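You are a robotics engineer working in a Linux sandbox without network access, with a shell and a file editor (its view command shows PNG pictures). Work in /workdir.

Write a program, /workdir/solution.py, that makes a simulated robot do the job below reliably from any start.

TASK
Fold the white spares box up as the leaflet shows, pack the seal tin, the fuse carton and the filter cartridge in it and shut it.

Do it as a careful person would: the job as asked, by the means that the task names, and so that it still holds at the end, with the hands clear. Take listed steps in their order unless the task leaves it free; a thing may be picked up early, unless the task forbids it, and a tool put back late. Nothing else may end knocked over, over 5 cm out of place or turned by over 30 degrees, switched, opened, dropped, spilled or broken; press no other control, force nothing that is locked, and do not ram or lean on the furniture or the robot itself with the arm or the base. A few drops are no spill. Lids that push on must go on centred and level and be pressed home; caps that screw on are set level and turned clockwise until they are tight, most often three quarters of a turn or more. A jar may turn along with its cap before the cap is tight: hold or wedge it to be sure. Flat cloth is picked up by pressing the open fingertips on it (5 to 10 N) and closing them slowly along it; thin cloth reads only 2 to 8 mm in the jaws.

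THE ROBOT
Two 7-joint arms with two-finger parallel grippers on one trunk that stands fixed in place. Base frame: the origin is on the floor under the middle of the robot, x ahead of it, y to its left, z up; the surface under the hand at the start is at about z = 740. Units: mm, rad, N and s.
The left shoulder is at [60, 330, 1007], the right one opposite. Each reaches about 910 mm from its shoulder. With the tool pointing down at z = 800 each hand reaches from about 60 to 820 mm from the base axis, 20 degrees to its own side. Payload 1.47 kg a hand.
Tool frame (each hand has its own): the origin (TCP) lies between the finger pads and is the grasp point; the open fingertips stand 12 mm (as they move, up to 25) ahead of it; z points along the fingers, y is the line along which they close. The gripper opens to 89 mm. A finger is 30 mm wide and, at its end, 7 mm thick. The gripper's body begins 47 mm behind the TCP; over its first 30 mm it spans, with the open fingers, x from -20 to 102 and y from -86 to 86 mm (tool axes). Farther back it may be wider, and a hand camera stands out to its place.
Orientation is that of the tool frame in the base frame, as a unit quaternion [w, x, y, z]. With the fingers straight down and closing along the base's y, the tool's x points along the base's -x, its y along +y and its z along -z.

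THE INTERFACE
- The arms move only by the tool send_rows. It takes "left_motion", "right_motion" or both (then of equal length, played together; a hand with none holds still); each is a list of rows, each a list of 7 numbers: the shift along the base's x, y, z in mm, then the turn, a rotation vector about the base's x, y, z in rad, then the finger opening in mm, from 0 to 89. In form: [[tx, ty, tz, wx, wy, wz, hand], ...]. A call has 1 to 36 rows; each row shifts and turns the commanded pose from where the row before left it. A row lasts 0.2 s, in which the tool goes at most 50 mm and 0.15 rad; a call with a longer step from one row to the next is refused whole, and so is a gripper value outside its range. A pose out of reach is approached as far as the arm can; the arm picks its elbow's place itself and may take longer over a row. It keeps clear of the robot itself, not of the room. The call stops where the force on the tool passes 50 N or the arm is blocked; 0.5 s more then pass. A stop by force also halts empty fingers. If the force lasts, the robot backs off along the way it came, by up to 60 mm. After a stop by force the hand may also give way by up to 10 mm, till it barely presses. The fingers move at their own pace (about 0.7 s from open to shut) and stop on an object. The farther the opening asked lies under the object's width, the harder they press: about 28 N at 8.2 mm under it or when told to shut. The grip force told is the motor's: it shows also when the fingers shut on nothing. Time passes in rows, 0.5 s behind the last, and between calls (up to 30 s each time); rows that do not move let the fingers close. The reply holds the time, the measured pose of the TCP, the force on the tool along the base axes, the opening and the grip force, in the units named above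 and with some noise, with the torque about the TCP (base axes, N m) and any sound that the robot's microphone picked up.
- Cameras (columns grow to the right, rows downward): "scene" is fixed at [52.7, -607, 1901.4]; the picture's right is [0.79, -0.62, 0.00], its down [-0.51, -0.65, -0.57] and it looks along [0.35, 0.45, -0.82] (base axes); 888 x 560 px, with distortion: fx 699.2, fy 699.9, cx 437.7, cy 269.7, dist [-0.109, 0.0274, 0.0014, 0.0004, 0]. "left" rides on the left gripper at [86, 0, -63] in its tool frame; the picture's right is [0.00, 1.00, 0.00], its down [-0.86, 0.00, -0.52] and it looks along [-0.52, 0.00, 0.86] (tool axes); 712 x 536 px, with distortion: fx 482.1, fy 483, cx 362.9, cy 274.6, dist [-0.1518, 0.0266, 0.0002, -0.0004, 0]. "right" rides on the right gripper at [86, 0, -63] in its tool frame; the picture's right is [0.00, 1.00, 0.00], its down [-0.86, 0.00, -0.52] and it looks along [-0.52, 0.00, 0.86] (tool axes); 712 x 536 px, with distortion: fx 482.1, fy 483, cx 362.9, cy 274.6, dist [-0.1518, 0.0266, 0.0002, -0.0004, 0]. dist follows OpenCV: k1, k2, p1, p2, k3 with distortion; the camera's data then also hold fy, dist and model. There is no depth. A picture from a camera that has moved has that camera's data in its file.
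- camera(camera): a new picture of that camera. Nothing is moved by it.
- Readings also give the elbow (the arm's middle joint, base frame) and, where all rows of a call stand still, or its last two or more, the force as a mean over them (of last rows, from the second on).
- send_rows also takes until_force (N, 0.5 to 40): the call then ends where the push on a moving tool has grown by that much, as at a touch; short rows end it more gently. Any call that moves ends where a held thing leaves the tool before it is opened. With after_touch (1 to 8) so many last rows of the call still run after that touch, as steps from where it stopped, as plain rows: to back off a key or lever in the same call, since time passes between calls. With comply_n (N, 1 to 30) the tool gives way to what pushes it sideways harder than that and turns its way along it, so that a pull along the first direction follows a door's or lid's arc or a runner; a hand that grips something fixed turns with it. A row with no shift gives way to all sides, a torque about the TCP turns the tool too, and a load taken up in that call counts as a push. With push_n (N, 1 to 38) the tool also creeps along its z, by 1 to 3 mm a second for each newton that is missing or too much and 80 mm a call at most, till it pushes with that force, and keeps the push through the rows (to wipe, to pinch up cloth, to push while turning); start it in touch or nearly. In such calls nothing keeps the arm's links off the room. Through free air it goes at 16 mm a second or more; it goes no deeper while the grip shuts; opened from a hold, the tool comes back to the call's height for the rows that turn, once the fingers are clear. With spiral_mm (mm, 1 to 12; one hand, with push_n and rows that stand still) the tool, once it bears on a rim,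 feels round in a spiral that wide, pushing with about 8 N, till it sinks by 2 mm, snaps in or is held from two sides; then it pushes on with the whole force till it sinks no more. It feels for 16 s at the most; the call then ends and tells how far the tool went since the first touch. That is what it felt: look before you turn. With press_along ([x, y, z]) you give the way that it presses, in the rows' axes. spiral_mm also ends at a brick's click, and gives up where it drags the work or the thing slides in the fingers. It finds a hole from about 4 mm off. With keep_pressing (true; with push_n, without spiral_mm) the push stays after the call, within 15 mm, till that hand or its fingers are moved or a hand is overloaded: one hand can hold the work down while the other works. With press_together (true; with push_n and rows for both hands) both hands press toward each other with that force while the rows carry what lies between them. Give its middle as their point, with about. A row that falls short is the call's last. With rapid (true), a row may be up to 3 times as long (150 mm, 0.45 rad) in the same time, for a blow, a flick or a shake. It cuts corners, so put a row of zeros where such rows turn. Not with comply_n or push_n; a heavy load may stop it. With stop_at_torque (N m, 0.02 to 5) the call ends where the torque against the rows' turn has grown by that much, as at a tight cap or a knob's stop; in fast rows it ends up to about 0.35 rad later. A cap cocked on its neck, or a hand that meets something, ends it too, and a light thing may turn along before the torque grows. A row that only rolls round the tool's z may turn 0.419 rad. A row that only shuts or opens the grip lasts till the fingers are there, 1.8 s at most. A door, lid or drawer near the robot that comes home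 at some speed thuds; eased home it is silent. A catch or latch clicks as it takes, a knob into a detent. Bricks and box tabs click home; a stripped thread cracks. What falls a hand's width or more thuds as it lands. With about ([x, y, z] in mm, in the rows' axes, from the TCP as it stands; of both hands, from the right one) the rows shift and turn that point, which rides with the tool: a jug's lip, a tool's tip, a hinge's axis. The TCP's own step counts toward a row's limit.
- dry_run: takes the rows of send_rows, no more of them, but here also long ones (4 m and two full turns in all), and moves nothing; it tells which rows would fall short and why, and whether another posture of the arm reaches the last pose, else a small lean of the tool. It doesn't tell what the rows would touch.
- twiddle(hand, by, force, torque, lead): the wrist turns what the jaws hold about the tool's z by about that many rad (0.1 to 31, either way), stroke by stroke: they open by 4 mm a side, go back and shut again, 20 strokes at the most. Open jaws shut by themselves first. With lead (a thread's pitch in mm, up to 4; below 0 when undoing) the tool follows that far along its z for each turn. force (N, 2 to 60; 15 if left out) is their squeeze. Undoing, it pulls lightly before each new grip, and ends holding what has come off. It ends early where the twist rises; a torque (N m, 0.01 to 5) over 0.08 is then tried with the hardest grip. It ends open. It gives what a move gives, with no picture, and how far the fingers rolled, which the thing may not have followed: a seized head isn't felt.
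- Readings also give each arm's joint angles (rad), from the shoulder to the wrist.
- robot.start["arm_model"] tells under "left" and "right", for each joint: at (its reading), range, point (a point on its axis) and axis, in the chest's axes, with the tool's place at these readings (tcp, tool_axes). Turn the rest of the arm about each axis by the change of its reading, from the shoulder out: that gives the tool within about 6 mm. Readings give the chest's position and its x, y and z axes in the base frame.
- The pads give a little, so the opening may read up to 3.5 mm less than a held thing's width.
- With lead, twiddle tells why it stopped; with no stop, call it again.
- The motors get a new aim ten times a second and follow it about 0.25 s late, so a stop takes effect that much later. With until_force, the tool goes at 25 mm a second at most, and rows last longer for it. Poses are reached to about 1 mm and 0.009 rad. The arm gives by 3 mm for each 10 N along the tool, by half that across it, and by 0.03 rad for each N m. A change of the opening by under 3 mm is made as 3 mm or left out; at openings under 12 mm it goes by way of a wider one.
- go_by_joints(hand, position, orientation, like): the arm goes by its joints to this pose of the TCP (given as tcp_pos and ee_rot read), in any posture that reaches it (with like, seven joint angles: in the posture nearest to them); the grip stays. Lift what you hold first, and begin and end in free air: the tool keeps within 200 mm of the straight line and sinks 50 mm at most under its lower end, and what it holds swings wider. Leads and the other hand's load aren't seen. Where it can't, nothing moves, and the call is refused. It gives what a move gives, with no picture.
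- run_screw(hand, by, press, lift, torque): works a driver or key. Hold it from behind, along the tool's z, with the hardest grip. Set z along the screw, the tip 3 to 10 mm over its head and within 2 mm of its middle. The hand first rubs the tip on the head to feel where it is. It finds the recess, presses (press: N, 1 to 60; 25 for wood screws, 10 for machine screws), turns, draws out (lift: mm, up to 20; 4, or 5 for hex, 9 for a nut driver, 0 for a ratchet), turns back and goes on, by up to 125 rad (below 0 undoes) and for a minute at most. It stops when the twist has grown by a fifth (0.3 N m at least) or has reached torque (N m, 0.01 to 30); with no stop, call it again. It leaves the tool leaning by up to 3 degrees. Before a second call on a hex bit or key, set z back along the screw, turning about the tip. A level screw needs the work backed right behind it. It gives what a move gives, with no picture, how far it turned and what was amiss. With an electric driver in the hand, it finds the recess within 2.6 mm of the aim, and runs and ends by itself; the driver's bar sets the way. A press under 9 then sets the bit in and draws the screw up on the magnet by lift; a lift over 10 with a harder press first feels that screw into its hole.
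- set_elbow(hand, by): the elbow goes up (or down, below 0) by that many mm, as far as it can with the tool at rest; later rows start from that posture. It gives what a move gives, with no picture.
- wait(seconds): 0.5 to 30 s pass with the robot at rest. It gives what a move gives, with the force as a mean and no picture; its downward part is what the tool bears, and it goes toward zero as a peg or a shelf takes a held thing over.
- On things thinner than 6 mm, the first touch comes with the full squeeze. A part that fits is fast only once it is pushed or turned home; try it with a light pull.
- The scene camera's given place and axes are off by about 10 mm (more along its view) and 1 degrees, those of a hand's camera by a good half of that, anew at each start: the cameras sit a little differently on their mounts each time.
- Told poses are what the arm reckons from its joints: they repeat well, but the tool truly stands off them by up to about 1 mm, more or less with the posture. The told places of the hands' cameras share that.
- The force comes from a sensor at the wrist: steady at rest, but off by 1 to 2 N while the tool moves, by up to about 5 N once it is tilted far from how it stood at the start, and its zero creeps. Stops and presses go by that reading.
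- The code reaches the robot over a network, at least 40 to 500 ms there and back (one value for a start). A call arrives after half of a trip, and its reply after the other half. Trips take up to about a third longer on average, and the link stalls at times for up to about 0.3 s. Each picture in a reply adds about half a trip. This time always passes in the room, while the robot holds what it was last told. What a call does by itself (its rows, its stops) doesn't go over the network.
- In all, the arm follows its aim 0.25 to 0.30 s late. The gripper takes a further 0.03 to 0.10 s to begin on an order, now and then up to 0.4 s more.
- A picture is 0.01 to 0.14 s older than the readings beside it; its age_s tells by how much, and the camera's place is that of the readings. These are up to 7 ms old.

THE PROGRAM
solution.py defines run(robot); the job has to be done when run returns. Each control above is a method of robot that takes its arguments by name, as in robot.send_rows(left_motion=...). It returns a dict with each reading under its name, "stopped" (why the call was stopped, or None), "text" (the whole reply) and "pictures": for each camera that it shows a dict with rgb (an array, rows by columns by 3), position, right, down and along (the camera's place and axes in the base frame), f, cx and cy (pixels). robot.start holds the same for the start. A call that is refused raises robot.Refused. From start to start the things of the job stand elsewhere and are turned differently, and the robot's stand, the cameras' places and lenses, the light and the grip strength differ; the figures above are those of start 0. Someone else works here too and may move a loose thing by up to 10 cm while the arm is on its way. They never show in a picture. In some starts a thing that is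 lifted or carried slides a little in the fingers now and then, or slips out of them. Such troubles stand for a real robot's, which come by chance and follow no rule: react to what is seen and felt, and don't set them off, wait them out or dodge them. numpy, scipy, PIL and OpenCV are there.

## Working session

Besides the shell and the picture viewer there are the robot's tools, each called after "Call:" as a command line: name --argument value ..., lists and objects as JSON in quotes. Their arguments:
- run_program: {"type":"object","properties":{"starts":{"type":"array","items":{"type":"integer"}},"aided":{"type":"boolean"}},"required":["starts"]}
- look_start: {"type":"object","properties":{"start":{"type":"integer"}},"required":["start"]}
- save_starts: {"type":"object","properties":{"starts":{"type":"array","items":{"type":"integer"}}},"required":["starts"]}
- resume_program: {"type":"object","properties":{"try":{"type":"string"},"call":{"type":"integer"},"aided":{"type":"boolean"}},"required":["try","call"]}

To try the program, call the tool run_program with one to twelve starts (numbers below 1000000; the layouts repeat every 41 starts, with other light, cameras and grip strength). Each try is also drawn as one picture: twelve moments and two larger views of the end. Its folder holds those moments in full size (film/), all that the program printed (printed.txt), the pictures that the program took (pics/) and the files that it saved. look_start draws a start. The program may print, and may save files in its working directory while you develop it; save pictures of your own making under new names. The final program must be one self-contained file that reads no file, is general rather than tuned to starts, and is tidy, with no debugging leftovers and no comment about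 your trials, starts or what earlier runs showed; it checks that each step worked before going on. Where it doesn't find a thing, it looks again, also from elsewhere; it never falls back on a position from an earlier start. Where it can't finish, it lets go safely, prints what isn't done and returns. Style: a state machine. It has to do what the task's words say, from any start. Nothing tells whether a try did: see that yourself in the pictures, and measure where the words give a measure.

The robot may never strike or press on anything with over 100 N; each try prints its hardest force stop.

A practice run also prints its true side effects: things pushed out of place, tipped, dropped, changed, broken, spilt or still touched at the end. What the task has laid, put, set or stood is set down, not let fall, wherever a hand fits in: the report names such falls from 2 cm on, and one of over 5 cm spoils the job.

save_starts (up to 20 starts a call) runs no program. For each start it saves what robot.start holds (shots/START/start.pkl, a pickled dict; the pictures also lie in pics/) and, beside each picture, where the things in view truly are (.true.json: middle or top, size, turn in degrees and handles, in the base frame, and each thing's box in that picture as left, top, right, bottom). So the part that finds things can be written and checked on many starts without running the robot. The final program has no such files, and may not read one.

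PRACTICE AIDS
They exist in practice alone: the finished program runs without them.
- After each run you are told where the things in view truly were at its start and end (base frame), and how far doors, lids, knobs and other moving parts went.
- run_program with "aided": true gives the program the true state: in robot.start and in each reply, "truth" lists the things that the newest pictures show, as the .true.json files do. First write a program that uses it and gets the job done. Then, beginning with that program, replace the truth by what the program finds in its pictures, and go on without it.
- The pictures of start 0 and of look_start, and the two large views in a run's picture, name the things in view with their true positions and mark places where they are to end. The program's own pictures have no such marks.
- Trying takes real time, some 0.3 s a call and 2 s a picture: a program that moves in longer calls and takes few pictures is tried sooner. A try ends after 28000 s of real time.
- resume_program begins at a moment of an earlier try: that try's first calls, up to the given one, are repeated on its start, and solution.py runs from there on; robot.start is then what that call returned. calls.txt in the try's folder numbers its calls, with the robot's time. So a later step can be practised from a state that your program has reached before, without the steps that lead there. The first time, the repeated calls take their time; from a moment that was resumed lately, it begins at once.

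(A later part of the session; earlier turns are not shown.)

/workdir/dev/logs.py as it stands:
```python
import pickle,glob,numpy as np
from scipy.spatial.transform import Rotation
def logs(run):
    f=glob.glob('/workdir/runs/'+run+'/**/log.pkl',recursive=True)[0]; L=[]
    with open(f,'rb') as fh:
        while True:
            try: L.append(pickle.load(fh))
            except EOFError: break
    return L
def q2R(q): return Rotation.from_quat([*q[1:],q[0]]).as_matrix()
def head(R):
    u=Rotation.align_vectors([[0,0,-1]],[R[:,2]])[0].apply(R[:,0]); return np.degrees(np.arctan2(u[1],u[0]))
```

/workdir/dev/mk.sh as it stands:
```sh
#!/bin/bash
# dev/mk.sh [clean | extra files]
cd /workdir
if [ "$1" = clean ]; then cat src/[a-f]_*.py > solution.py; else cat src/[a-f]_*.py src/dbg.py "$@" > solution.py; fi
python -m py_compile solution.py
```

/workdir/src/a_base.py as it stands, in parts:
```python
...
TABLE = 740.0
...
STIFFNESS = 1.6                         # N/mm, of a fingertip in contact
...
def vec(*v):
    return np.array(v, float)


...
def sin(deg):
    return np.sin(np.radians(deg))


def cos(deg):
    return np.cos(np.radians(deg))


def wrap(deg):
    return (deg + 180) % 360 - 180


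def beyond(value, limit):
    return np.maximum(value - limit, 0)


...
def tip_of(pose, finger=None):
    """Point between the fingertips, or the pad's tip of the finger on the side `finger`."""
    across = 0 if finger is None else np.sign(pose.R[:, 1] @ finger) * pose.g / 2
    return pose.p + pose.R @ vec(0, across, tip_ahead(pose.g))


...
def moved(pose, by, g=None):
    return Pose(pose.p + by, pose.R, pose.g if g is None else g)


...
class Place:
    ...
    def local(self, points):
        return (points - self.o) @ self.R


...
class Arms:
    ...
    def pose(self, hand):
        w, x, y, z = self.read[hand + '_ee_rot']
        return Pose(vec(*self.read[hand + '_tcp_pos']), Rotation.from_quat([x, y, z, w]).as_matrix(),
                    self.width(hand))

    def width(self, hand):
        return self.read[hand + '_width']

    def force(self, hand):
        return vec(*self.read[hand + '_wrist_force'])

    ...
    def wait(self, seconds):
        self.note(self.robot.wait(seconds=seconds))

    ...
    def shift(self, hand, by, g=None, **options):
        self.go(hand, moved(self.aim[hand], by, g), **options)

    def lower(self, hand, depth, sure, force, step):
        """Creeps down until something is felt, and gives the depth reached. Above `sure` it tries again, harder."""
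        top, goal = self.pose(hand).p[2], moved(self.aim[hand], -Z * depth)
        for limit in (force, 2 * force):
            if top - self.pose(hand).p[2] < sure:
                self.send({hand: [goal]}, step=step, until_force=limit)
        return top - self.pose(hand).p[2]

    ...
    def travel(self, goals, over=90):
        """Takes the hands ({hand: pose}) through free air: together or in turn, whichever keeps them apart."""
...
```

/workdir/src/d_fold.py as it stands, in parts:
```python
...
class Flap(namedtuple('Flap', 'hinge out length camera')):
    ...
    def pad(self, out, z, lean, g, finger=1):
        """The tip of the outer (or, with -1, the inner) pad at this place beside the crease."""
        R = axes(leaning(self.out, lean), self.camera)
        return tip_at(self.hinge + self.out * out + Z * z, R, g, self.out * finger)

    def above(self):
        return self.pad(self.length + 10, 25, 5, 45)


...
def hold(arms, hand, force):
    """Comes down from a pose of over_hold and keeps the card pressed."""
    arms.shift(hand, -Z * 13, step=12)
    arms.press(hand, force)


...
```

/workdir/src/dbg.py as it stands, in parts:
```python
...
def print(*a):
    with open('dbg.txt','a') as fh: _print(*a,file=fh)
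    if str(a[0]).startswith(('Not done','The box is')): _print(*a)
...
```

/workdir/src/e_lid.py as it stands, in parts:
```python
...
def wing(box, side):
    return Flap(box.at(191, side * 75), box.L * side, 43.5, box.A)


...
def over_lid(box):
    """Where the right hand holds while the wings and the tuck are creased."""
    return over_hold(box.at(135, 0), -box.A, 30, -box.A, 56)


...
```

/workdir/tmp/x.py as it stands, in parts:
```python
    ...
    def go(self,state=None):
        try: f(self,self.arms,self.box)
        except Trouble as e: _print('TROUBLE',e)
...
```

```bash
cd /workdir; cat > tmp/e.py <<'E'
@only
def e(self,arms,box):
    flap=wing(box,1); h='left'; nm='white spares box left lid wing'
    arms.travel({'left': flap.above(), 'right': over_lid(box)}); hold(arms,'right',26)
    def show(tag,free):
        t=TRUTH[nm]; th=t['now']; p=tip_of(arms.pose(h),flap.out)-flap.hinge; f=arms.force(h)-free
        lean=np.degrees(np.arcsin(-arms.pose(h).R[:,2]@flap.out))
        return ' %s[%.1f z%.1f f%.0f,%.0f ln%.1f w%.1f th%.1f slip%.1f]'%(tag,p@flap.out,p[2],f@flap.out,f[2],lean,arms.width(h),th,p[2]-(1.5+43.5*sin(th)-1.5*cos(th)))
    for push,relief,ts,lean,g in [(10,0,(5,10,15,18),5,45),(10,1,(5,10,15,18),5,45),(15,0,(5,10,15,18),5,45),(15,1,(5,10,15,18),5,45),(10,1,(9,18),5,45),(12,1,(5,10,15,18),3,75),(12,1,(5,10,15,18),8,45),(12,1,(5,10,15,18),12,30)]:
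        arms.go(h, flap.pad(flap.length+10,4+(lean-5)*.12,lean,g),step=12); free=arms.force(h)
        arms.lower(h,7,tip_of(arms.pose(h),flap.out)[2]-TABLE-2-(lean-5)*.12,force=2,step=0.8); s=show('t',free)
        down=moved(arms.aim[h],-Z*1.2-flap.out); arms.go(h,down,moved(down,-flap.out*(8+push/STIFFNESS)),step=2.5)
        for _ in range(4):
            felt=arms.force(h)-free; missing=push+felt@-flap.out
            if abs(missing)<1.2 and (felt[2]<9 or not relief): break
            arms.shift(h,-flap.out*np.clip(missing/STIFFNESS,-4,5)+Z*relief*beyond(felt[2],6)/5,step=2)
        s+=show('b',free)
        start=tip_of(arms.aim[h],flap.out)-flap.hinge; r,fl=start@flap.out,start[2]; s+=' aim %.1f,%.1f'%(r,fl)
        arms.go(h,*(flap.pad(r*cos(t),fl+r*sin(t),lean+t/4,g) for t in ts),step=8); s+=show('r',free)
        arms.wait(1); arms.shift(h,0*Z); s+=show('w',free)
        print(push,relief,len(ts),lean,g,s,'box %.1f %.1f'%(box.local(vec(*TRUTH['white spares box']['centre']))[1],wrap(TRUTH['white spares box']['yaw']+90-box.deg)))
        arms.go(h,flap.pad(flap.length+12,14,lean,g),step=12)
E
X="tmp/x.py tmp/e.py" python dev/res.py 070_start22 283 crease
```

```text
(no output)
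```

Call:
resume_program --try "070_start22" --call 283 --aided true

```text
start 22: the program ran to its end; ended at 644 s after 80 calls; force stops 0; side effects: spares box lid is still touched; picture: runs/071_start22/film.png
truly, at the start (base frame, mm): white spares box middle [522.0, 235.0, 741.0], turned -76.0 degrees; seal tin middle [445.0, 22.0, 750.0], turned 89.0 degrees; white spares box inside top [523.0, 235.0, 743.0], turned -76.0 degrees; fuse carton middle [370.0, 33.0, 750.0], turned -85.0 degrees; filter cartridge middle [557.0, 28.0, 750.0], turned -153.0 degrees; knurled piston nut middle [542.0, 613.0, 872.0], turned -90.0 degrees; follower plate middle [542.0, 613.0, 858.0], turned 90.0 degrees; new seal middle [542.0, 613.0, 847.0], turned 90.0 degrees; guide ring middle [542.0, 613.0, 834.0], turned 90.0 degrees; new seal middle [542.0, 613.0, 820.0], turned 90.0 degrees; worn seal middle [472.0, 488.0, 745.0], turned 90.0 degrees; white spares box right front ear middle [458.0, 109.0, 741.0], turned to -0.0 degrees (shut 90.0, open 0.0); white spares box left side middle [495.0, 339.0, 741.0], turned to -0.0 degrees (shut 90.0, open 0.0); worn seal middle [562.0, 488.0, 745.0], turned 90.0 degrees; white spares box left back ear middle [585.0, 361.0, 741.0], turned to 0.0 degrees (shut 90.0, open 0.0); white spares box left front ear middle [406.0, 316.0, 741.0], turned to -0.0 degrees (shut 90.0, open 0.0)
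truly, at the end (base frame, mm): white spares box middle [457.0, 22.0, 742.0], turned -3.0 degrees; seal tin middle [424.0, 13.0, 753.0], turned 176.0 degrees; fuse carton middle [458.0, 59.0, 753.0], turned -3.0 degrees; filter cartridge middle [492.0, 7.0, 753.0], turned -64.0 degrees; white spares box back wall middle [461.0, 114.0, 741.0], turned to -0.1 degrees (shut 90.0, open 0.0); white spares box left lid wing middle [369.0, 208.0, 742.0], turned to 0.4 degrees (shut 90.0, open 0.0); white spares box lid middle [465.0, 201.0, 741.0], turned to 0.1 degrees (shut 90.0, open 0.0); white spares box left back ear middle [407.0, 91.0, 767.0], turned to 82.8 degrees (shut 90.0, open 0.0); white spares box right back ear middle [514.0, 87.0, 767.0], turned to 80.5 degrees (shut 90.0, open 0.0); white spares box right lid wing middle [561.0, 200.0, 742.0], turned to 0.3 degrees (shut 90.0, open 0.0); white spares box lid flap middle [469.0, 283.0, 742.0], turned to 0.3 degrees (shut 90.0, open 0.0); white spares box left side middle [375.0, 25.0, 767.0], turned to 89.1 degrees (shut 90.0, open 0.0); white spares box right side middle [539.0, 18.0, 767.0], turned to 89.1 degrees (shut 90.0, open 0.0); white spares box inner wall middle [455.0, -38.0, 767.0], turned to 90.3 degrees (shut 90.0, open 0.0); white spares box wall top middle [454.0, -42.0, 793.0], turned to 88.9 degrees (shut 90.0, open 0.0); white spares box front wall middle [454.0, -45.0, 767.0], turned to 89.4 degrees (shut 90.0, open 0.0)
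truly, parts that move: white spares box right front ear turns from 90 (shut) to 0 (open) degrees: -0 at the start, -22.5 to 154.2 on the way, 89.6 at the end; white spares box left side turns from 90 (shut) to 0 (open) degrees: -0 at the start, -0.1 to 146.1 on the way, 89.1 at the end; white spares box left back ear turns from 90 (shut) to 0 (open) degrees: 0 at the start, -24.6 to 152.5 on the way, 82.8 at the end; white spares box left front ear turns from 90 (shut) to 0 (open) degrees: -0 at the start, -24.7 to 152.9 on the way, 89.6 at the end; white spares box wall top turns from 90 (shut) to 0 (open) degrees: -0 at the start, -0 to 97.4 on the way, 88.9 at the end; white spares box front wall turns from 90 (shut) to 0 (open) degrees: -0 at the start, -0.1 to 90.5 on the way, 89.4 at the end; white spares box inner wall turns from 90 (shut) to 0 (open) degrees: -0 at the start, -0 to 108.9 on the way, 90.3 at the end; white spares box right side turns from 90 (shut) to 0 (open) degrees: -0 at the start, -0.1 to 145.4 on the way, 89.1 at the end
```

```bash
cd /workdir; cat runs/071_start22/dbg.txt
```

```text
10 0 4 5 45  t[54.3 z0.8 f-0,0 ln4.9 w45.6 th0.3 slip0.5] b[43.5 z0.2 f11,13 ln3.8 w48.0 th0.2 slip0.1] aim 38.3,-0.5 r[41.3 z8.9 f7,-2 ln8.8 w46.5 th11.4 slip0.2] w[41.2 z9.0 f7,-2 ln8.7 w46.5 th11.5 slip0.3] box -1.5 -0.1
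10 1 4 5 45  t[54.2 z0.8 f0,-0 ln5.0 w45.3 th0.3 slip0.6] b[42.3 z0.4 f9,4 ln4.2 w47.1 th0.2 slip0.3] aim 37.0,1.5 r[40.0 z10.1 f7,-2 ln9.0 w46.5 th12.9 slip0.3] w[39.9 z10.2 f7,-2 ln9.0 w46.5 th12.9 slip0.4] box -1.5 -0.1
15 0 4 5 45  t[53.4 z0.9 f-0,0 ln5.2 w45.3 th0.3 slip0.6] b[41.3 z0.3 f14,15 ln3.2 w47.7 th0.1 slip0.3] aim 34.0,-0.3 r[37.9 z7.4 f10,-0 ln8.8 w46.5 th9.7 slip0.0] w[37.6 z7.5 f9,-1 ln8.6 w45.9 th9.9 slip-0.0] box -2.5 -1.1
15 1 4 5 45  t[53.2 z0.8 f-1,2 ln5.1 w45.0 th0.3 slip0.5] b[38.9 z0.5 f14,8 ln3.5 w47.7 th0.1 slip0.4] aim 30.3,1.6 r[36.1 z7.3 f10,-1 ln8.4 w46.8 th9.3 slip0.3] w[36.0 z7.4 f10,-1 ln8.4 w46.8 th9.4 slip0.3] box -2.5 -1.1
10 1 2 5 45  t[52.4 z0.8 f-0,0 ln4.9 w45.0 th0.3 slip0.5] b[36.7 z0.2 f9,6 ln4.4 w46.5 th0.2 slip0.1] aim 32.7,1.6 r[35.5 z9.1 f7,-1 ln8.8 w45.9 th12.0 slip0.0] w[35.5 z9.1 f7,-1 ln8.8 w45.9 th11.8 slip0.2] box -2.5 -2.1
12 1 4 3 75  t[52.1 z0.3 f0,0 ln3.2 w74.7 th0.3 slip0.0] b[36.6 z0.3 f12,9 ln1.9 w77.5 th0.2 slip0.2] aim 30.2,-0.3 r[34.3 z7.3 f11,-1 ln6.8 w76.9 th9.2 slip0.3] w[33.8 z7.2 f10,-1 ln6.8 w76.3 th9.3 slip0.1] box -2.5 -2.1
12 1 4 8 45  t[52.9 z0.9 f-1,0 ln8.1 w45.3 th0.3 slip0.7] b[34.7 z0.8 f11,7 ln6.9 w47.7 th0.2 slip0.6] aim 29.2,2.5 r[33.2 z8.2 f9,-0 ln11.7 w47.1 th10.3 slip0.4] w[33.1 z8.2 f9,-1 ln11.7 w46.8 th10.3 slip0.4] box -2.5 -2.1
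12 1 4 12 30  t[52.4 z1.5 f-0,-0 ln12.1 w30.4 th0.3 slip1.3] b[33.8 z0.9 f13,6 ln11.0 w32.5 th0.0 slip0.9] aim 27.4,4.0 r[32.7 z7.7 f11,-1 ln15.4 w32.5 th9.0 slip0.9] w[32.6 z7.7 f11,-1 ln15.4 w32.5 th9.0 slip0.9] box -2.5 -3.1
```

```bash
cd /workdir; cat > tmp/t1.py <<'E'
import sys; sys.path.insert(0,'/workdir/dev')
from logs import *
for run,a,b in (('070_start13',17,28),('070_start3',120,131),('070_start3',146,153),('070_start20',129,139)):
    print(run)
    for n,name,kw,r in logs(run):
        if a<=n<=b and name=='send_rows':
            print(n,r['stack'][-1],len(kw.get('left_motion',kw.get('right_motion'))),*['%s p%s f%s j%s'%(h[0],np.round(r[h+'_tcp_pos']).astype(int).tolist(),np.round(r[h+'_wrist_force']).astype(int).tolist(),np.round(r[h+'_joint angles'],1).tolist()) for h in('left','right') if h+'_motion' in kw],(r.get('stopped') or '')[:200])
E
python tmp/t1.py
```

```text
070_start13
19 shift 2 l p[358, 32, 776] f[0, 0, 0] j[-0.1, 0.3, 0.9, 2.4, -0.5, 0.6, 0.8] 
20 press 4 l p[359, 32, 767] f[-3, 4, 13] j[-0.1, 0.4, 0.8, 2.4, -0.5, 0.6, 0.8] 
21 press 3 l p[359, 32, 767] f[1, -1, 8] j[-0.1, 0.4, 0.8, 2.4, -0.5, 0.5, 0.8] 
22 shift 2 r p[412, -176, 776] f[0, 0, 0] j[-0.2, 0.1, 0.6, 2.6, -0.2, 0.5, -0.2] 
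23 press 4 r p[412, -176, 767] f[-6, -2, 14] j[-0.2, 0.2, 0.6, 2.6, -0.2, 0.5, -0.2] 
24 press 3 r p[412, -177, 767] f[2, 2, 7] j[-0.2, 0.2, 0.6, 2.6, -0.2, 0.4, -0.2] 
25 press 2 r p[412, -177, 767] f[-1, 0, 11] j[-0.2, 0.2, 0.6, 2.6, -0.2, 0.4, -0.2] 
26 slide_blank 22 l p[412, 89, 768] f[0, 0, 0] j[-0.3, 0.4, 0.9, 2.4, -0.5, 0.6, 0.4] r p[413, -127, 767] f[-1, 0, 2] j[-0.0, 0.2, 0.5, 2.5, -0.3, 0.5, 0.2] stopped in row 13 (right hand): the force on the tool passed its limit at 50 N (the readings are from after the stop); the commanded pose is now the measured one
27 release 2 l p[414, 87, 782] f[0, 0, 0] j[-0.3, 0.3, 0.9, 2.4, -0.5, 0.6, 0.3] 
28 shift 4 l p[414, 87, 840] f[1, 0, 0] j[-0.5, 0.1, 1.1, 2.4, -0.2, 0.7, 0.1] 
070_start3
120 travel 12 l p[548, 252, 788] f[0, 0, 0] j[-0.0, 0.4, 0.2, 2.1, -0.1, 0.6, -0.1] r p[517, 36, 788] f[0, 0, 0] j[0.2, 0.6, 0.6, 1.8, -0.6, 0.7, 0.5] 
123 shift 2 l p[548, 252, 775] f[0, 0, 0] j[-0.0, 0.4, 0.2, 2.1, -0.1, 0.6, -0.1] 
124 press 4 l p[549, 252, 767] f[-6, 1, 12] j[-0.0, 0.4, 0.2, 2.1, -0.1, 0.6, -0.1] 
125 press 3 l p[549, 252, 767] f[3, -1, 7] j[-0.0, 0.4, 0.2, 2.2, -0.1, 0.6, -0.1] 
126 press 2 l p[549, 252, 767] f[-3, 1, 13] j[-0.0, 0.4, 0.2, 2.2, -0.1, 0.6, -0.1] 
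127 shift 2 r p[517, 37, 776] f[0, 0, 0] j[0.1, 0.7, 0.6, 1.8, -0.6, 0.7, 0.6] 
128 press 4 r p[517, 37, 769] f[-3, -3, 12] j[0.2, 0.7, 0.6, 1.8, -0.6, 0.7, 0.6] 
129 press 3 r p[517, 37, 769] f[0, 0, 9] j[0.2, 0.7, 0.6, 1.8, -0.6, 0.7, 0.6] 
130 slide_blank 30 l p[490, 270, 767] f[0, -1, 1] j[-0.0, 0.3, 0.2, 2.4, -0.1, 0.5, 0.2] r p[513, 57, 769] f[-2, 0, 2] j[0.1, 0.7, 0.7, 1.8, -0.6, 0.7, 0.3] stopped in row 29 (left hand): the force on the tool passed its limit at 50 N (the readings are from after the stop); the commanded pose is now the measured one
131 release 2 l p[491, 271, 781] f[0, 0, 0] j[-0.0, 0.2, 0.2, 2.4, -0.1, 0.5, 0.1] 
070_start3
146 shift 2 l p[528, 276, 776] f[0, 0, 0] j[0.0, 0.3, 0.1, 2.2, -0.0, 0.6, -0.1] 
147 press 4 l p[528, 276, 767] f[-4, 0, 12] j[0.0, 0.3, 0.1, 2.2, -0.0, 0.5, -0.1] 
148 press 3 l p[528, 276, 767] f[1, 0, 8] j[0.0, 0.3, 0.1, 2.2, -0.1, 0.5, -0.1] 
149 shift 2 r p[515, 59, 777] f[0, 0, 0] j[0.1, 0.8, 0.7, 1.8, -0.7, 0.8, 0.6] 
150 press 4 r p[515, 58, 769] f[-2, -3, 10] j[0.1, 0.8, 0.7, 1.8, -0.8, 0.8, 0.6] 
151 press 3 r p[515, 58, 769] f[1, 1, 8] j[0.1, 0.8, 0.7, 1.8, -0.8, 0.7, 0.6] 
152 slide_blank 17 l p[522, 230, 767] f[0, 5, 10] j[0.1, 0.4, 0.1, 2.2, -0.1, 0.6, 0.1] r p[528, 13, 769] f[-2, 3, 10] j[-0.0, 0.8, 0.8, 1.8, -0.7, 0.7, 0.4] 
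153 release 2 l p[521, 228, 775] f[0, 0, 0] j[0.1, 0.3, 0.1, 2.2, -0.1, 0.6, 0.1] r p[529, 10, 777] f[0, 0, 0] j[-0.1, 0.7, 0.8, 1.8, -0.7, 0.7, 0.4] 
070_start20
131 shift 2 l p[487, 167, 777] f[0, 0, 0] j[0.5, 0.3, -0.1, 2.3, 0.1, 0.6, -0.0] 
132 press 4 l p[487, 166, 766] f[-5, 2, 13] j[0.5, 0.3, -0.1, 2.3, 0.1, 0.5, -0.0] 
133 press 3 l p[487, 166, 766] f[1, -1, 8] j[0.5, 0.3, -0.1, 2.3, 0.1, 0.5, -0.0] 
134 shift 2 r p[493, -49, 777] f[0, 0, 0] j[0.3, 0.5, 0.3, 2.1, -0.2, 0.7, 0.1] 
135 press 4 r p[494, -49, 766] f[-4, -4, 12] j[0.3, 0.5, 0.3, 2.0, -0.2, 0.6, 0.1] 
136 press 3 r p[494, -49, 766] f[3, 1, 6] j[0.3, 0.5, 0.3, 2.1, -0.2, 0.6, 0.1] 
137 press 2 r p[494, -49, 766] f[-2, -1, 12] j[0.3, 0.5, 0.3, 2.1, -0.2, 0.6, 0.1] 
138 slide_blank 17 l p[484, 168, 766] f[-5, 1, 12] j[0.5, 0.3, -0.1, 2.3, 0.0, 0.5, -0.1] r p[478, -47, 766] f[-5, -2, 13] j[0.3, 0.5, 0.3, 2.1, -0.2, 0.6, 0.2] 
139 release 2 l p[487, 168, 775] f[0, 0, 0] j[0.5, 0.3, -0.1, 2.3, 0.0, 0.6, -0.1] r p[480, -48, 774] f[0, 0, -1] j[0.3, 0.4, 0.3, 2.1, -0.2, 0.6, 0.2] 
```

```bash
cd /workdir; wc -l src/*.py; cat src/a_base.py
```

```text
  320 src/a_base.py
  252 src/b_see.py
  125 src/c_room.py
  223 src/d_fold.py
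   50 src/dbg.py
  162 src/e_lid.py
  492 src/f_job.py
 1624 total
"""Folds the white spares box, packs the three spares into it and shuts it."""
import re
from collections import Counter, namedtuple
from contextlib import suppress
from functools import partial
from itertools import groupby, permutations, product, takewhile

import cv2
import numpy as np
from scipy.ndimage import distance_transform_edt, gaussian_filter1d
from scipy.optimize import least_squares
from scipy.spatial import cKDTree
from scipy.spatial.transform import Rotation

# ---------------------------------------------------------------- geometry

X, Y, Z = np.eye(3)
TABLE = 740.0
HANDS = ('left', 'right')
OUTWARD = {'left': 1, 'right': -1}
SHOULDER = {hand: np.array([60, 330 * OUTWARD[hand], 1007]) for hand in HANDS}
STIFFNESS = 1.6                         # N/mm, of a fingertip in contact

Pose = namedtuple('Pose', 'p R g')      # TCP, tool axes, finger opening


class Trouble(Exception):
    """A step did not work."""


class OutOfReach(Trouble):
    """A hand fell short of its way."""


def vec(*v):
    return np.array(v, float)


def unit(v):
    v = np.asarray(v, float)
    return v / np.linalg.norm(v)


def sin(deg):
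    return np.sin(np.radians(deg))


def cos(deg):
    return np.cos(np.radians(deg))


def wrap(deg):
    return (deg + 180) % 360 - 180


def beyond(value, limit):
    return np.maximum(value - limit, 0)


def turn(axis, deg):
    return Rotation.from_rotvec(unit(axis) * np.radians(deg)).as_matrix()


def axes(z, x):
    """Axes with the given z, and x as near to the given one as can be."""
    z = unit(z)
    x = unit(x - z * (x @ z))
    return np.column_stack([x, np.cross(z, x), z])


def leaning(toward, deg):
    """Finger direction of a hand whose wrist leans over that way."""
    return -toward * sin(deg) - Z * cos(deg)


def tip_ahead(g):
    """How far the fingertips stand ahead of the TCP at this opening."""
    return float(np.interp(g, [0, 10, 30, 50, 70, 89], [24.6, 25, 24.9, 22.8, 19, 12.1]))


def tip_of(pose, finger=None):
    """Point between the fingertips, or the pad's tip of the finger on the side `finger`."""
    across = 0 if finger is None else np.sign(pose.R[:, 1] @ finger) * pose.g / 2
    return pose.p + pose.R @ vec(0, across, tip_ahead(pose.g))


def tip_at(point, R, g, finger=None):
    """The pose that brings tip_of to this point."""
    return Pose(point - tip_of(Pose(np.zeros(3), R, g), finger), R, g)


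def moved(pose, by, g=None):
    return Pose(pose.p + by, pose.R, pose.g if g is None else g)


def stretch(hand, pose):
    """Distance from shoulder to wrist that a pose takes; the arm has 649 mm."""
    arm = pose.p - 247 * pose.R[:, 2] - SHOULDER[hand]
    along = arm @ pose.R[:, 2]
    return np.hypot(along, np.sqrt(np.sum(arm * arm, axis=-1) - along ** 2) - 76)


def hand_balls(pose):
    """Middles and radii of balls that cover a hand, its camera and its wrist."""
    finger = [(pose.g / 2 + 4, 8, 16), (pose.g / 2 + 8, -18, 18), (pose.g / 2.7 + 38, -50, 18), (25, -68, 32)]
    balls = np.array([*((0, side * y, z, radius) for side in (1, -1) for y, z, radius in finger),
                      *((0, 0, z, 46) for z in range(-100, -290, -45)),
                      (-44, 0, -97, 28), (60, 0, -103, 18), (89, 0, -80, 28)])
    return pose.p + balls[:, :3] @ pose.R.T, balls[:, 3]


def clearance(one, other):
    (p, r), (q, s) = hand_balls(one), hand_balls(other)
    return np.min(np.linalg.norm(p[:, None] - q, axis=-1) - r[:, None] - s)


class Place:
    """Where a thing lies. For the box: the middle of its base, A toward the lid, L to the left of that."""

    def __init__(self, x, y, deg):
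        self.o, self.deg = vec(x, y, TABLE), deg
        self.R = turn(Z, deg)
        self.A, self.L = self.R[:, 0], self.R[:, 1]

    def at(self, a, l, z=0):
        return self.o + self.R @ vec(a, l, z)

    def world(self, points):
        return self.o + points @ self.R.T

    def local(self, points):
        return (points - self.o) @ self.R


# ---------------------------------------------------------------- arms

class Arms:
    """Moves the hands along lists of poses and keeps what they were last told."""

    def __init__(self, robot):
        self.robot = robot
        self.read = dict(robot.start)
        self.aim, self.strain, self.heard = {}, {}, ''
        for hand in HANDS:
            self.aim[hand] = self.pose(hand)._replace(g=min(89.0, self.width(hand)))

    def pose(self, hand):
        w, x, y, z = self.read[hand + '_ee_rot']
        return Pose(vec(*self.read[hand + '_tcp_pos']), Rotation.from_quat([x, y, z, w]).as_matrix(),
                    self.width(hand))

    def width(self, hand):
        return self.read[hand + '_width']

    def force(self, hand):
        return vec(*self.read[hand + '_wrist_force'])

    def sync(self, hand):
        self.aim[hand] = self.pose(hand)._replace(g=self.aim[hand].g)

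    def note(self, reply):
        self.read.update(reply)
        self.heard += str(reply.get('heard', ''))
        for hand in HANDS:
            if any(key.startswith(hand + ' hand out of reach') for key in reply):
                raise OutOfReach('the %s hand cannot reach there' % hand)
        return reply

    def wait(self, seconds):
        self.note(self.robot.wait(seconds=seconds))

    def settle(self, hand, pose):
        """Goes to the pose with the elbow up and the wrist in the middle of its range."""
        x, y, z, w = Rotation.from_matrix(pose.R).as_quat().tolist()
        self.note(self.robot.go_by_joints(hand=hand, position=pose.p.tolist(), orientation=[w, x, y, z],
                                          like=[0.2, -0.5, 0.0, 2.2, -0.1, 0.9, 0.3]))
        self.sync(hand)

    def _stations(self, paths, step, swing):
        """The poses after each row, with equally many for both hands."""
        legs = max(len(path) for path in paths.values())
        paths = {h: [self.aim[h], *path] + [path[-1]] * (legs - len(path)) for h, path in paths.items()}
        out = {h: [] for h in paths}
        for i in range(legs):
            spin = {h: Rotation.from_matrix(p[i + 1].R @ p[i].R.T).as_rotvec() for h, p in paths.items()}
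            rows = max(max(np.linalg.norm(p[i + 1].p - p[i].p) / step, np.linalg.norm(spin[h]) / swing)
                       for h, p in paths.items())
            rows = max(1, int(np.ceil(rows - 1e-6)))
            for h, p in paths.items():
                a, b = p[i], p[i + 1]
                for t in np.arange(1, rows + 1) / rows:
                    R = Rotation.from_rotvec(spin[h] * t).as_matrix() @ a.R
                    out[h].append(Pose(a.p + (b.p - a.p) * t, R, a.g + (b.g - a.g) * t))
        return out

    @staticmethod
    def _rows(start, stations):
        return [[float(v) for v in (*(b.p - a.p), *Rotation.from_matrix(b.R @ a.R.T).as_rotvec(), b.g)]
                for a, b in zip([start, *stations], stations)]

    def send(self, paths, step=40, swing=0.14, rest=0, **options):
        """Plays the paths ({hand: poses}); gives the reason of a stop and what was left undone."""
        todo = self._stations(paths, step, swing)
        todo = {h: s + s[-1:] * rest for h, s in todo.items()}
        while any(todo.values()):
            rows = {h + '_motion': self._rows(self.aim[h], s[:36]) for h, s in todo.items()}
            why = self.note(self.robot.send_rows(**rows, **options))['stopped']
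            if why:
                row = re.search(r'row (\d+)', why)
                done = int(row.group(1)) - 1 if row else 0
                for h, s in todo.items():
                    self.aim[h] = s[min(done, len(s) - 1)]
                    if "on the row's line" in why:
                        way = s[-1].p - s[0].p
                        way = way / max(np.linalg.norm(way), 1e-6)
                        self.aim[h] = moved(self.aim[h], way * ((self.pose(h).p - self.aim[h].p) @ way))
                    else:
                        self.sync(h)
                return why, {h: s[done:] for h, s in todo.items()}
            for h, s in todo.items():
                self.aim[h] = s[:36][-1]
            todo = {h: s[36:] for h, s in todo.items()}
        return None, todo

    def follow(self, paths, **options):
        """Plays the paths to their end; a flap that slips off the fingers is no reason to stop."""
        for _ in range(6):
            why, paths = self.send(paths, **options)
            if why is None:
                return
            if 'left the tool' not in why:
                break
        raise Trouble('the arm was stopped ' + why)

    def go(self, hand, *path, **options):
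        self.follow({hand: list(path)}, **options)

    def shift(self, hand, by, g=None, **options):
        self.go(hand, moved(self.aim[hand], by, g), **options)

    def lower(self, hand, depth, sure, force, step):
        """Creeps down until something is felt, and gives the depth reached. Above `sure` it tries again, harder."""
        top, goal = self.pose(hand).p[2], moved(self.aim[hand], -Z * depth)
        for limit in (force, 2 * force):
            if top - self.pose(hand).p[2] < sure:
                self.send({hand: [goal]}, step=step, until_force=limit)
        return top - self.pose(hand).p[2]

    def press(self, hand, force):
        """Presses straight down, and keeps on pressing until this hand is moved."""
        free, ease = self.force(hand), np.zeros(3)
        self.strain[hand] = -Z * force / STIFFNESS
        for rows in (4, 3, 2):
            self.note(self.robot.send_rows(
                **{hand + '_motion': [[*(ease / rows).tolist(), 0, 0, 0, float(self.aim[hand].g)]] * rows},
                push_n=force, keep_pressing=True, press_along=[0.0, 0.0, -1.0]))
            self.strain[hand] += ease
            sideways = (self.force(hand) - free) * vec(1, 1, 0)
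            if np.linalg.norm(sideways) < 2:
                break
            ease = sideways / STIFFNESS
        self.sync(hand)

    def release(self, *hands, aside=0):
        """Takes presses back the way they were built up, so that nothing is dragged along."""
        paths = {h: [moved(self.aim[h], Z * 8 + aside - self.strain.pop(h))] for h in hands if h in self.strain}
        if paths:
            self.follow(paths, step=12)
        for hand in paths:
            self.sync(hand)

    @staticmethod
    def heading(hand, R):
        """Which way the camera side points, counted without a jump over the wrist's whole range."""
        upright = Rotation.align_vectors([-Z], [R[:, 2]])[0].apply(R[:, 0])
        shift = 25 * OUTWARD[hand]
        return wrap(np.degrees(np.arctan2(upright[1], upright[0])) + shift) - shift

    def route(self, hand, goal, over, wide):
        """Up to the height `over`, across in a bow that is so wide, and down to the goal."""
        start = self.aim[hand]
        a, b = (moved(p, Z * max(0, TABLE + over - tip_of(p)[2])) for p in (start, goal))
        first, last = self.heading(hand, a.R), self.heading(hand, b.R)
        path = [a]
        for t in (0.25, 0.5, 0.75):
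            z = unit(a.R[:, 2] * (1 - t) + b.R[:, 2] * t)
            level = axes(-Z, turn(Z, first + (last - first) * t) @ X)
            R = Rotation.align_vectors([z], [-Z])[0].as_matrix() @ level
            bow = vec(0, OUTWARD[hand], 0.5) * wide
            path.append(Pose(a.p + (b.p - a.p) * t + bow, R, a.g + (b.g - a.g) * t))
        return path + [b, goal]

    def risk(self, plan):
        """A cost that grows as the hands come near each other in these moves."""
        now, cost = dict(self.aim), 0
        for paths in plan:
            for poses in zip(*self._stations(paths, 30, 0.15).values()):
                now.update(zip(paths, poses))
                cost += beyond(22, clearance(*now.values())) ** 2
        return cost

    def travel(self, goals, over=90):
        """Takes the hands ({hand: pose}) through free air: together or in turn, whichever keeps them apart."""
        self.release(*goals)
        turns = [[list(goals)], *([[hand] for hand in order] for order in permutations(goals) if len(goals) > 1)]
        ways = list(product(turns, (0, 100)))
        while True:
            plans = [[{h: self.route(h, goals[h], over, wide) for h in hands} for hands in order] for order, wide in ways]
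            best = np.argmin([self.risk(plan) + 50 * rank for rank, plan in enumerate(plans)])
            try:
                for paths in plans[best]:
                    self.follow(paths, step=48, swing=0.145)
                return
            except OutOfReach:
                del ways[best]
                if len(ways) < len(turns):
                    raise
            finally:
                for hand in goals:
                    self.sync(hand)
```

```bash
cd /workdir; cat src/d_fold.py
```

```text
# ---------------------------------------------------------------- folding the tray
# The blank lies with its lid away from the robot. One hand holds it down, the other one folds.

MID = CARD / 2                          # height of the creases over the table
HAND_AT = {1: 'left', -1: 'right'}


class Flap(namedtuple('Flap', 'hinge out length camera')):
    """A point under a panel's crease, the way out to its edge, and the camera's side of the hand that folds it."""

    def pad(self, out, z, lean, g, finger=1):
        """The tip of the outer (or, with -1, the inner) pad at this place beside the crease."""
        R = axes(leaning(self.out, lean), self.camera)
        return tip_at(self.hinge + self.out * out + Z * z, R, g, self.out * finger)

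    def above(self):
        return self.pad(self.length + 10, 25, 5, 45)


def over_hold(point, toward, lean, camera, g):
    return tip_at(point + Z * 25, axes(leaning(toward, lean), camera), g)


def hold(arms, hand, force):
    """Comes down from a pose of over_hold and keeps the card pressed."""
    arms.shift(hand, -Z * 13, step=12)
    arms.press(hand, force)


def bear_on(arms, hand, way, push, free):
    """Moves on along `way` until the finger pushes with about that force, and only lightly on the table."""
    for _ in range(4):
        felt = arms.force(hand) - free
        missing = push + felt @ way
        if abs(missing) < 1.2 and felt[2] < 8:
            return
        arms.shift(hand, way * np.clip(missing / STIFFNESS, -4, 5) + Z * beyond(felt[2], 6) / 5, step=2)
    if (free - arms.force(hand)) @ way < push / 2:
        raise Trouble('the finger found no edge to bear on')


def roll_up(arms, hand, flap):
    """Takes the pad, and by friction the edge that it bears on, up round the flap's crease."""
    start = tip_of(arms.aim[hand], flap.out) - flap.hinge
    radius, floor, g = start @ flap.out, start[2], arms.aim[hand].g
    arms.go(hand, *(flap.pad(radius * cos(t), floor + radius * sin(t), 5 + t / 4, g) for t in range(5, 51, 5)), step=6)


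def lift_flap(arms, hand, flap, push=10):
    """Lays a pad against the edge of a flap that lies flat, and rolls it up. Gives the table's height and no-load force.

    The pad comes up to the flap just above the table, so that it cannot hook under the table's own edge.
    """
    arms.go(hand, flap.pad(flap.length + 10, 4, 5, 45), step=12)
    free = arms.force(hand)
    arms.lower(hand, 7, tip_of(arms.pose(hand), flap.out)[2] - TABLE - 2, force=2, step=0.8)
    floor = max(0.5, tip_of(arms.pose(hand), flap.out)[2] - TABLE)
    arms.send({hand: [flap.pad(flap.length + out, floor + 0.6, 5, 45) for out in (10, -4)]}, step=0.9, until_force=2)
    down = moved(arms.aim[hand], -Z * 1.7)
    arms.go(hand, down, moved(down, -flap.out * push / STIFFNESS), step=2)
    bear_on(arms, hand, -flap.out, push, free)
    roll_up(arms, hand, flap)
    return floor, free


def fold_over(arms, hand, flap, top, g=45):
    """Lets a lifted flap sink back, gets under its edge and pushes it round to the angle `top`."""
    r = flap.length

    def pushing(t):
        lean = np.interp(t, [40, 90, 150], [10, 18, 28])
        under = np.interp(t, [20, 80, 110, 150], [11, 14, 13, 6])
        if t > 90 - lean:
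            out, z = (r - under) * cos(t), (r - under) * sin(t)
        else:
            out, z = r * cos(t) - under * sin(lean), r * sin(t) - under * cos(lean)
        return flap.pad(out + MID * sin(t), max(3.5, MID + z - MID * cos(t)), lean, np.interp(t, [90, 130], [g, 14]))

    arms.go(hand, flap.pad(r * cos(50) + 10, r * sin(50) + 6, 15, g), flap.pad(r + 8, 30, 10, g),
            flap.pad(r + 6, 3.5, 10, g), step=14)
    arms.go(hand, *map(pushing, range(10, min(top, 140) + 1, 10)), step=8)
    if top > 140:
        arms.go(hand, pushing(top), step=2)


def stand_up(arms, hand, flap, top):
    """Folds a flat flap so far over that it springs back to about upright."""
    lift_flap(arms, hand, flap)
    fold_over(arms, hand, flap, top)
    r = flap.length
    arms.go(hand, flap.pad(-22, r - 14, 25, 20), flap.pad(2, r - 5, 20, 45), flap.pad(22, r + 8, 20, 45), step=12)


def side_wall(box, side):
    return Flap(box.at(0, side * 81.5), box.L * side, 49.5, box.A)


def over_base(box, side):
    """Where the other hand holds while this side is worked on."""
    return over_hold(box.at(0, -side * 12), -box.L * side, 25, -box.L * side, 50)


def at_ear(box, side, end, along, inward, back=0):
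    """The inner pad's tip beside an ear's crease, with the outer finger just outside the side wall."""
    out = box.L * side
    g = max(12, (inward + 7) / cos(22))
    point = box.at(end * (63 + along), side * (81.5 - inward), max(8, 3.5 + g * sin(22)))
    R = axes(leaning(out, 22), box.A)
    return tip_at(point - R[:, 2] * back, R, g, -out)


def over_ear(box, side, end):
    return at_ear(box, side, end, 56, -36, 65)


def fold_ear(arms, box, side, end):
    """Sweeps an ear round with the inner finger, while the outer one backs the side wall."""
    sweep = [(56, -10), (54, 6), (47, 20), (37, 30), (22, 37), (0, 37), (-22, 31), (-38, 23)]
    for path, step in (([(56, -36, 2)], 15), (sweep, 9), ([(-52, 26), (-78, 26), (-78, 26, 55)], 14)):
        arms.go(HAND_AT[side], *(at_ear(box, side, end, *p) for p in path), step=step)


def straighten(arms, box, side):
    """Pushes a side wall upright again, which its ears have levered outward."""
    path = [(30, 60), (24, 35), (0, 35), (20, 38), (24, 70)]
    arms.go(HAND_AT[side], *(side_wall(box, side).pad(*p, 20, 30) for p in path), step=15)


def inner_wall(box):
    return Flap(box.at(-118, 0), -box.A, 52.5, box.L)


def front_wall(box):
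    return Flap(box.at(-66.5, 0), -box.A, 58, box.L)


def behind_front(box):
    """Where the left hand holds while the front wall is raised."""
    return over_hold(box.at(32, 0), box.A, 30, box.L, 0)


def crease_front(arms, box):
    """Creases the top of the front wall, then the wall's foot."""
    wall = front_wall(box)
    floor, free = lift_flap(arms, 'right', inner_wall(box), 8)
    fold_over(arms, 'right', inner_wall(box), 110)
    arms.go('right', wall.pad(63, 34, 8, 65), wall.pad(63, 5, 5, 65), step=9)
    arms.go('right', wall.pad(63, floor - 0.9, 5, 65), step=2)
    arms.shift('right', box.A * 9, step=2.5)
    bear_on(arms, 'right', box.A, 9, free)
    roll_up(arms, 'right', wall)
    fold_over(arms, 'right', wall, 90, 65)
    arms.go('right', wall.pad(45, 45, 20, 65), wall.pad(60, 100, 20, 65), step=15)


def on_back_ears(box, z, g):
    return tip_at(box.at(68, 0, z), axes(leaning(box.A, 15), box.A), g)


def hold_sides(arms, box):
    """Presses both back ears down, which stands the sides upright and levels the front ears."""
    arms.go('left', on_back_ears(box, 60, 89), step=12)
    arms.go('left', on_back_ears(box, 55, 86), on_back_ears(box, 49.5, 70), step=1.5)
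    arms.press('left', 13)


def rolling(box, out, z, lean, g, aside=0):
    """The right hand's inner pad at the front wall. Leaning `aside`, it leaves room for the left hand."""
    R = turn(box.A, aside) @ axes(leaning(-box.A, lean), box.L)
    return tip_at(box.at(-66.5 - out, -25, z + 15 * sin(aside)), R, g, box.A)


def before_front(box):
    return rolling(box, 66, 112, 25, 60)


def roll_inner_wall(arms, box):
    """Rolls the inner wall over the ears with one finger, while the other one backs the front wall."""
    def round_crease(t, r):
        out, z = -8 - r * cos(t) - MID * sin(t), 53 - r * sin(t) + MID * cos(t)
        lean = np.interp(t, [0, 30, 65], [30, 22, 0])
        return rolling(box, out, z, lean, (2.5 - out) / cos(lean))

    arms.go('right', rolling(box, 66, 74, 25, 60), step=25)
    arms.go('right', *(rolling(box, *p, 28, 62) for p in [(48, 74), (24, 78), (0, 78), (-25, 75), (-44, 68)]), step=7)
    arms.go('right', *(round_crease(t, 36 + t / 20) for t in range(-10, 61, 10)), step=5)
    squeeze = [(-31, 19, 34, 0), (-33, 13, 36, 10), (-35, 6, 38, 22), (-27, 6, 30, 22), (-20, 6, 22, 22), (-4, 6, 0, 22)]
    arms.go('right', *(rolling(box, out, z, 0, g, aside) for out, z, g, aside in squeeze), step=3, rest=2)
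    if arms.width('right') > 21:
        raise Trouble('the inner wall did not come down')


def on_wall_top(box, z, aside=0):
    return tip_at(box.at(-62, 52 + aside, z + 15 * sin(40)), axes(leaning(box.L, 40), box.L), 0)


def press_tabs(arms, box):
    """The left hand presses the front wall's top, while the right one lets the tabs find their slots."""
    arms.release('left')
    arms.go('left', on_back_ears(box, 90, 89), step=20)
    arms.go('left', moved(on_wall_top(box, 105, 50), box.A * 70), on_wall_top(box, 80, 15), on_wall_top(box, 60))
    for force in (27, 36):
        arms.press('left', force)
        for g in (0, 17):
            arms.shift('right', 0 * Z, g, rest=3)
        if 'click' in arms.heard:
            break
    arms.go('right', rolling(box, -19, 10, 0, 32, 22), rolling(box, -19, 70, 0, 32, 22), step=15)
    arms.release('left')


def fold_poses(box):
    """The poses in folding that take the longest reach."""
    for side in (1, -1):
        yield HAND_AT[side], over_ear(box, side, 1)
        yield HAND_AT[side], at_ear(box, side, 1, 47, 20)
        yield HAND_AT[-side], over_base(box, side)
    yield 'left', behind_front(box)
    yield 'left', on_back_ears(box, 80, 89)
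    yield 'right', rolling(box, -35, 6, 0, 38)
    yield 'right', over_spare(box.at(34, 0), box.deg, 56, 70)
```

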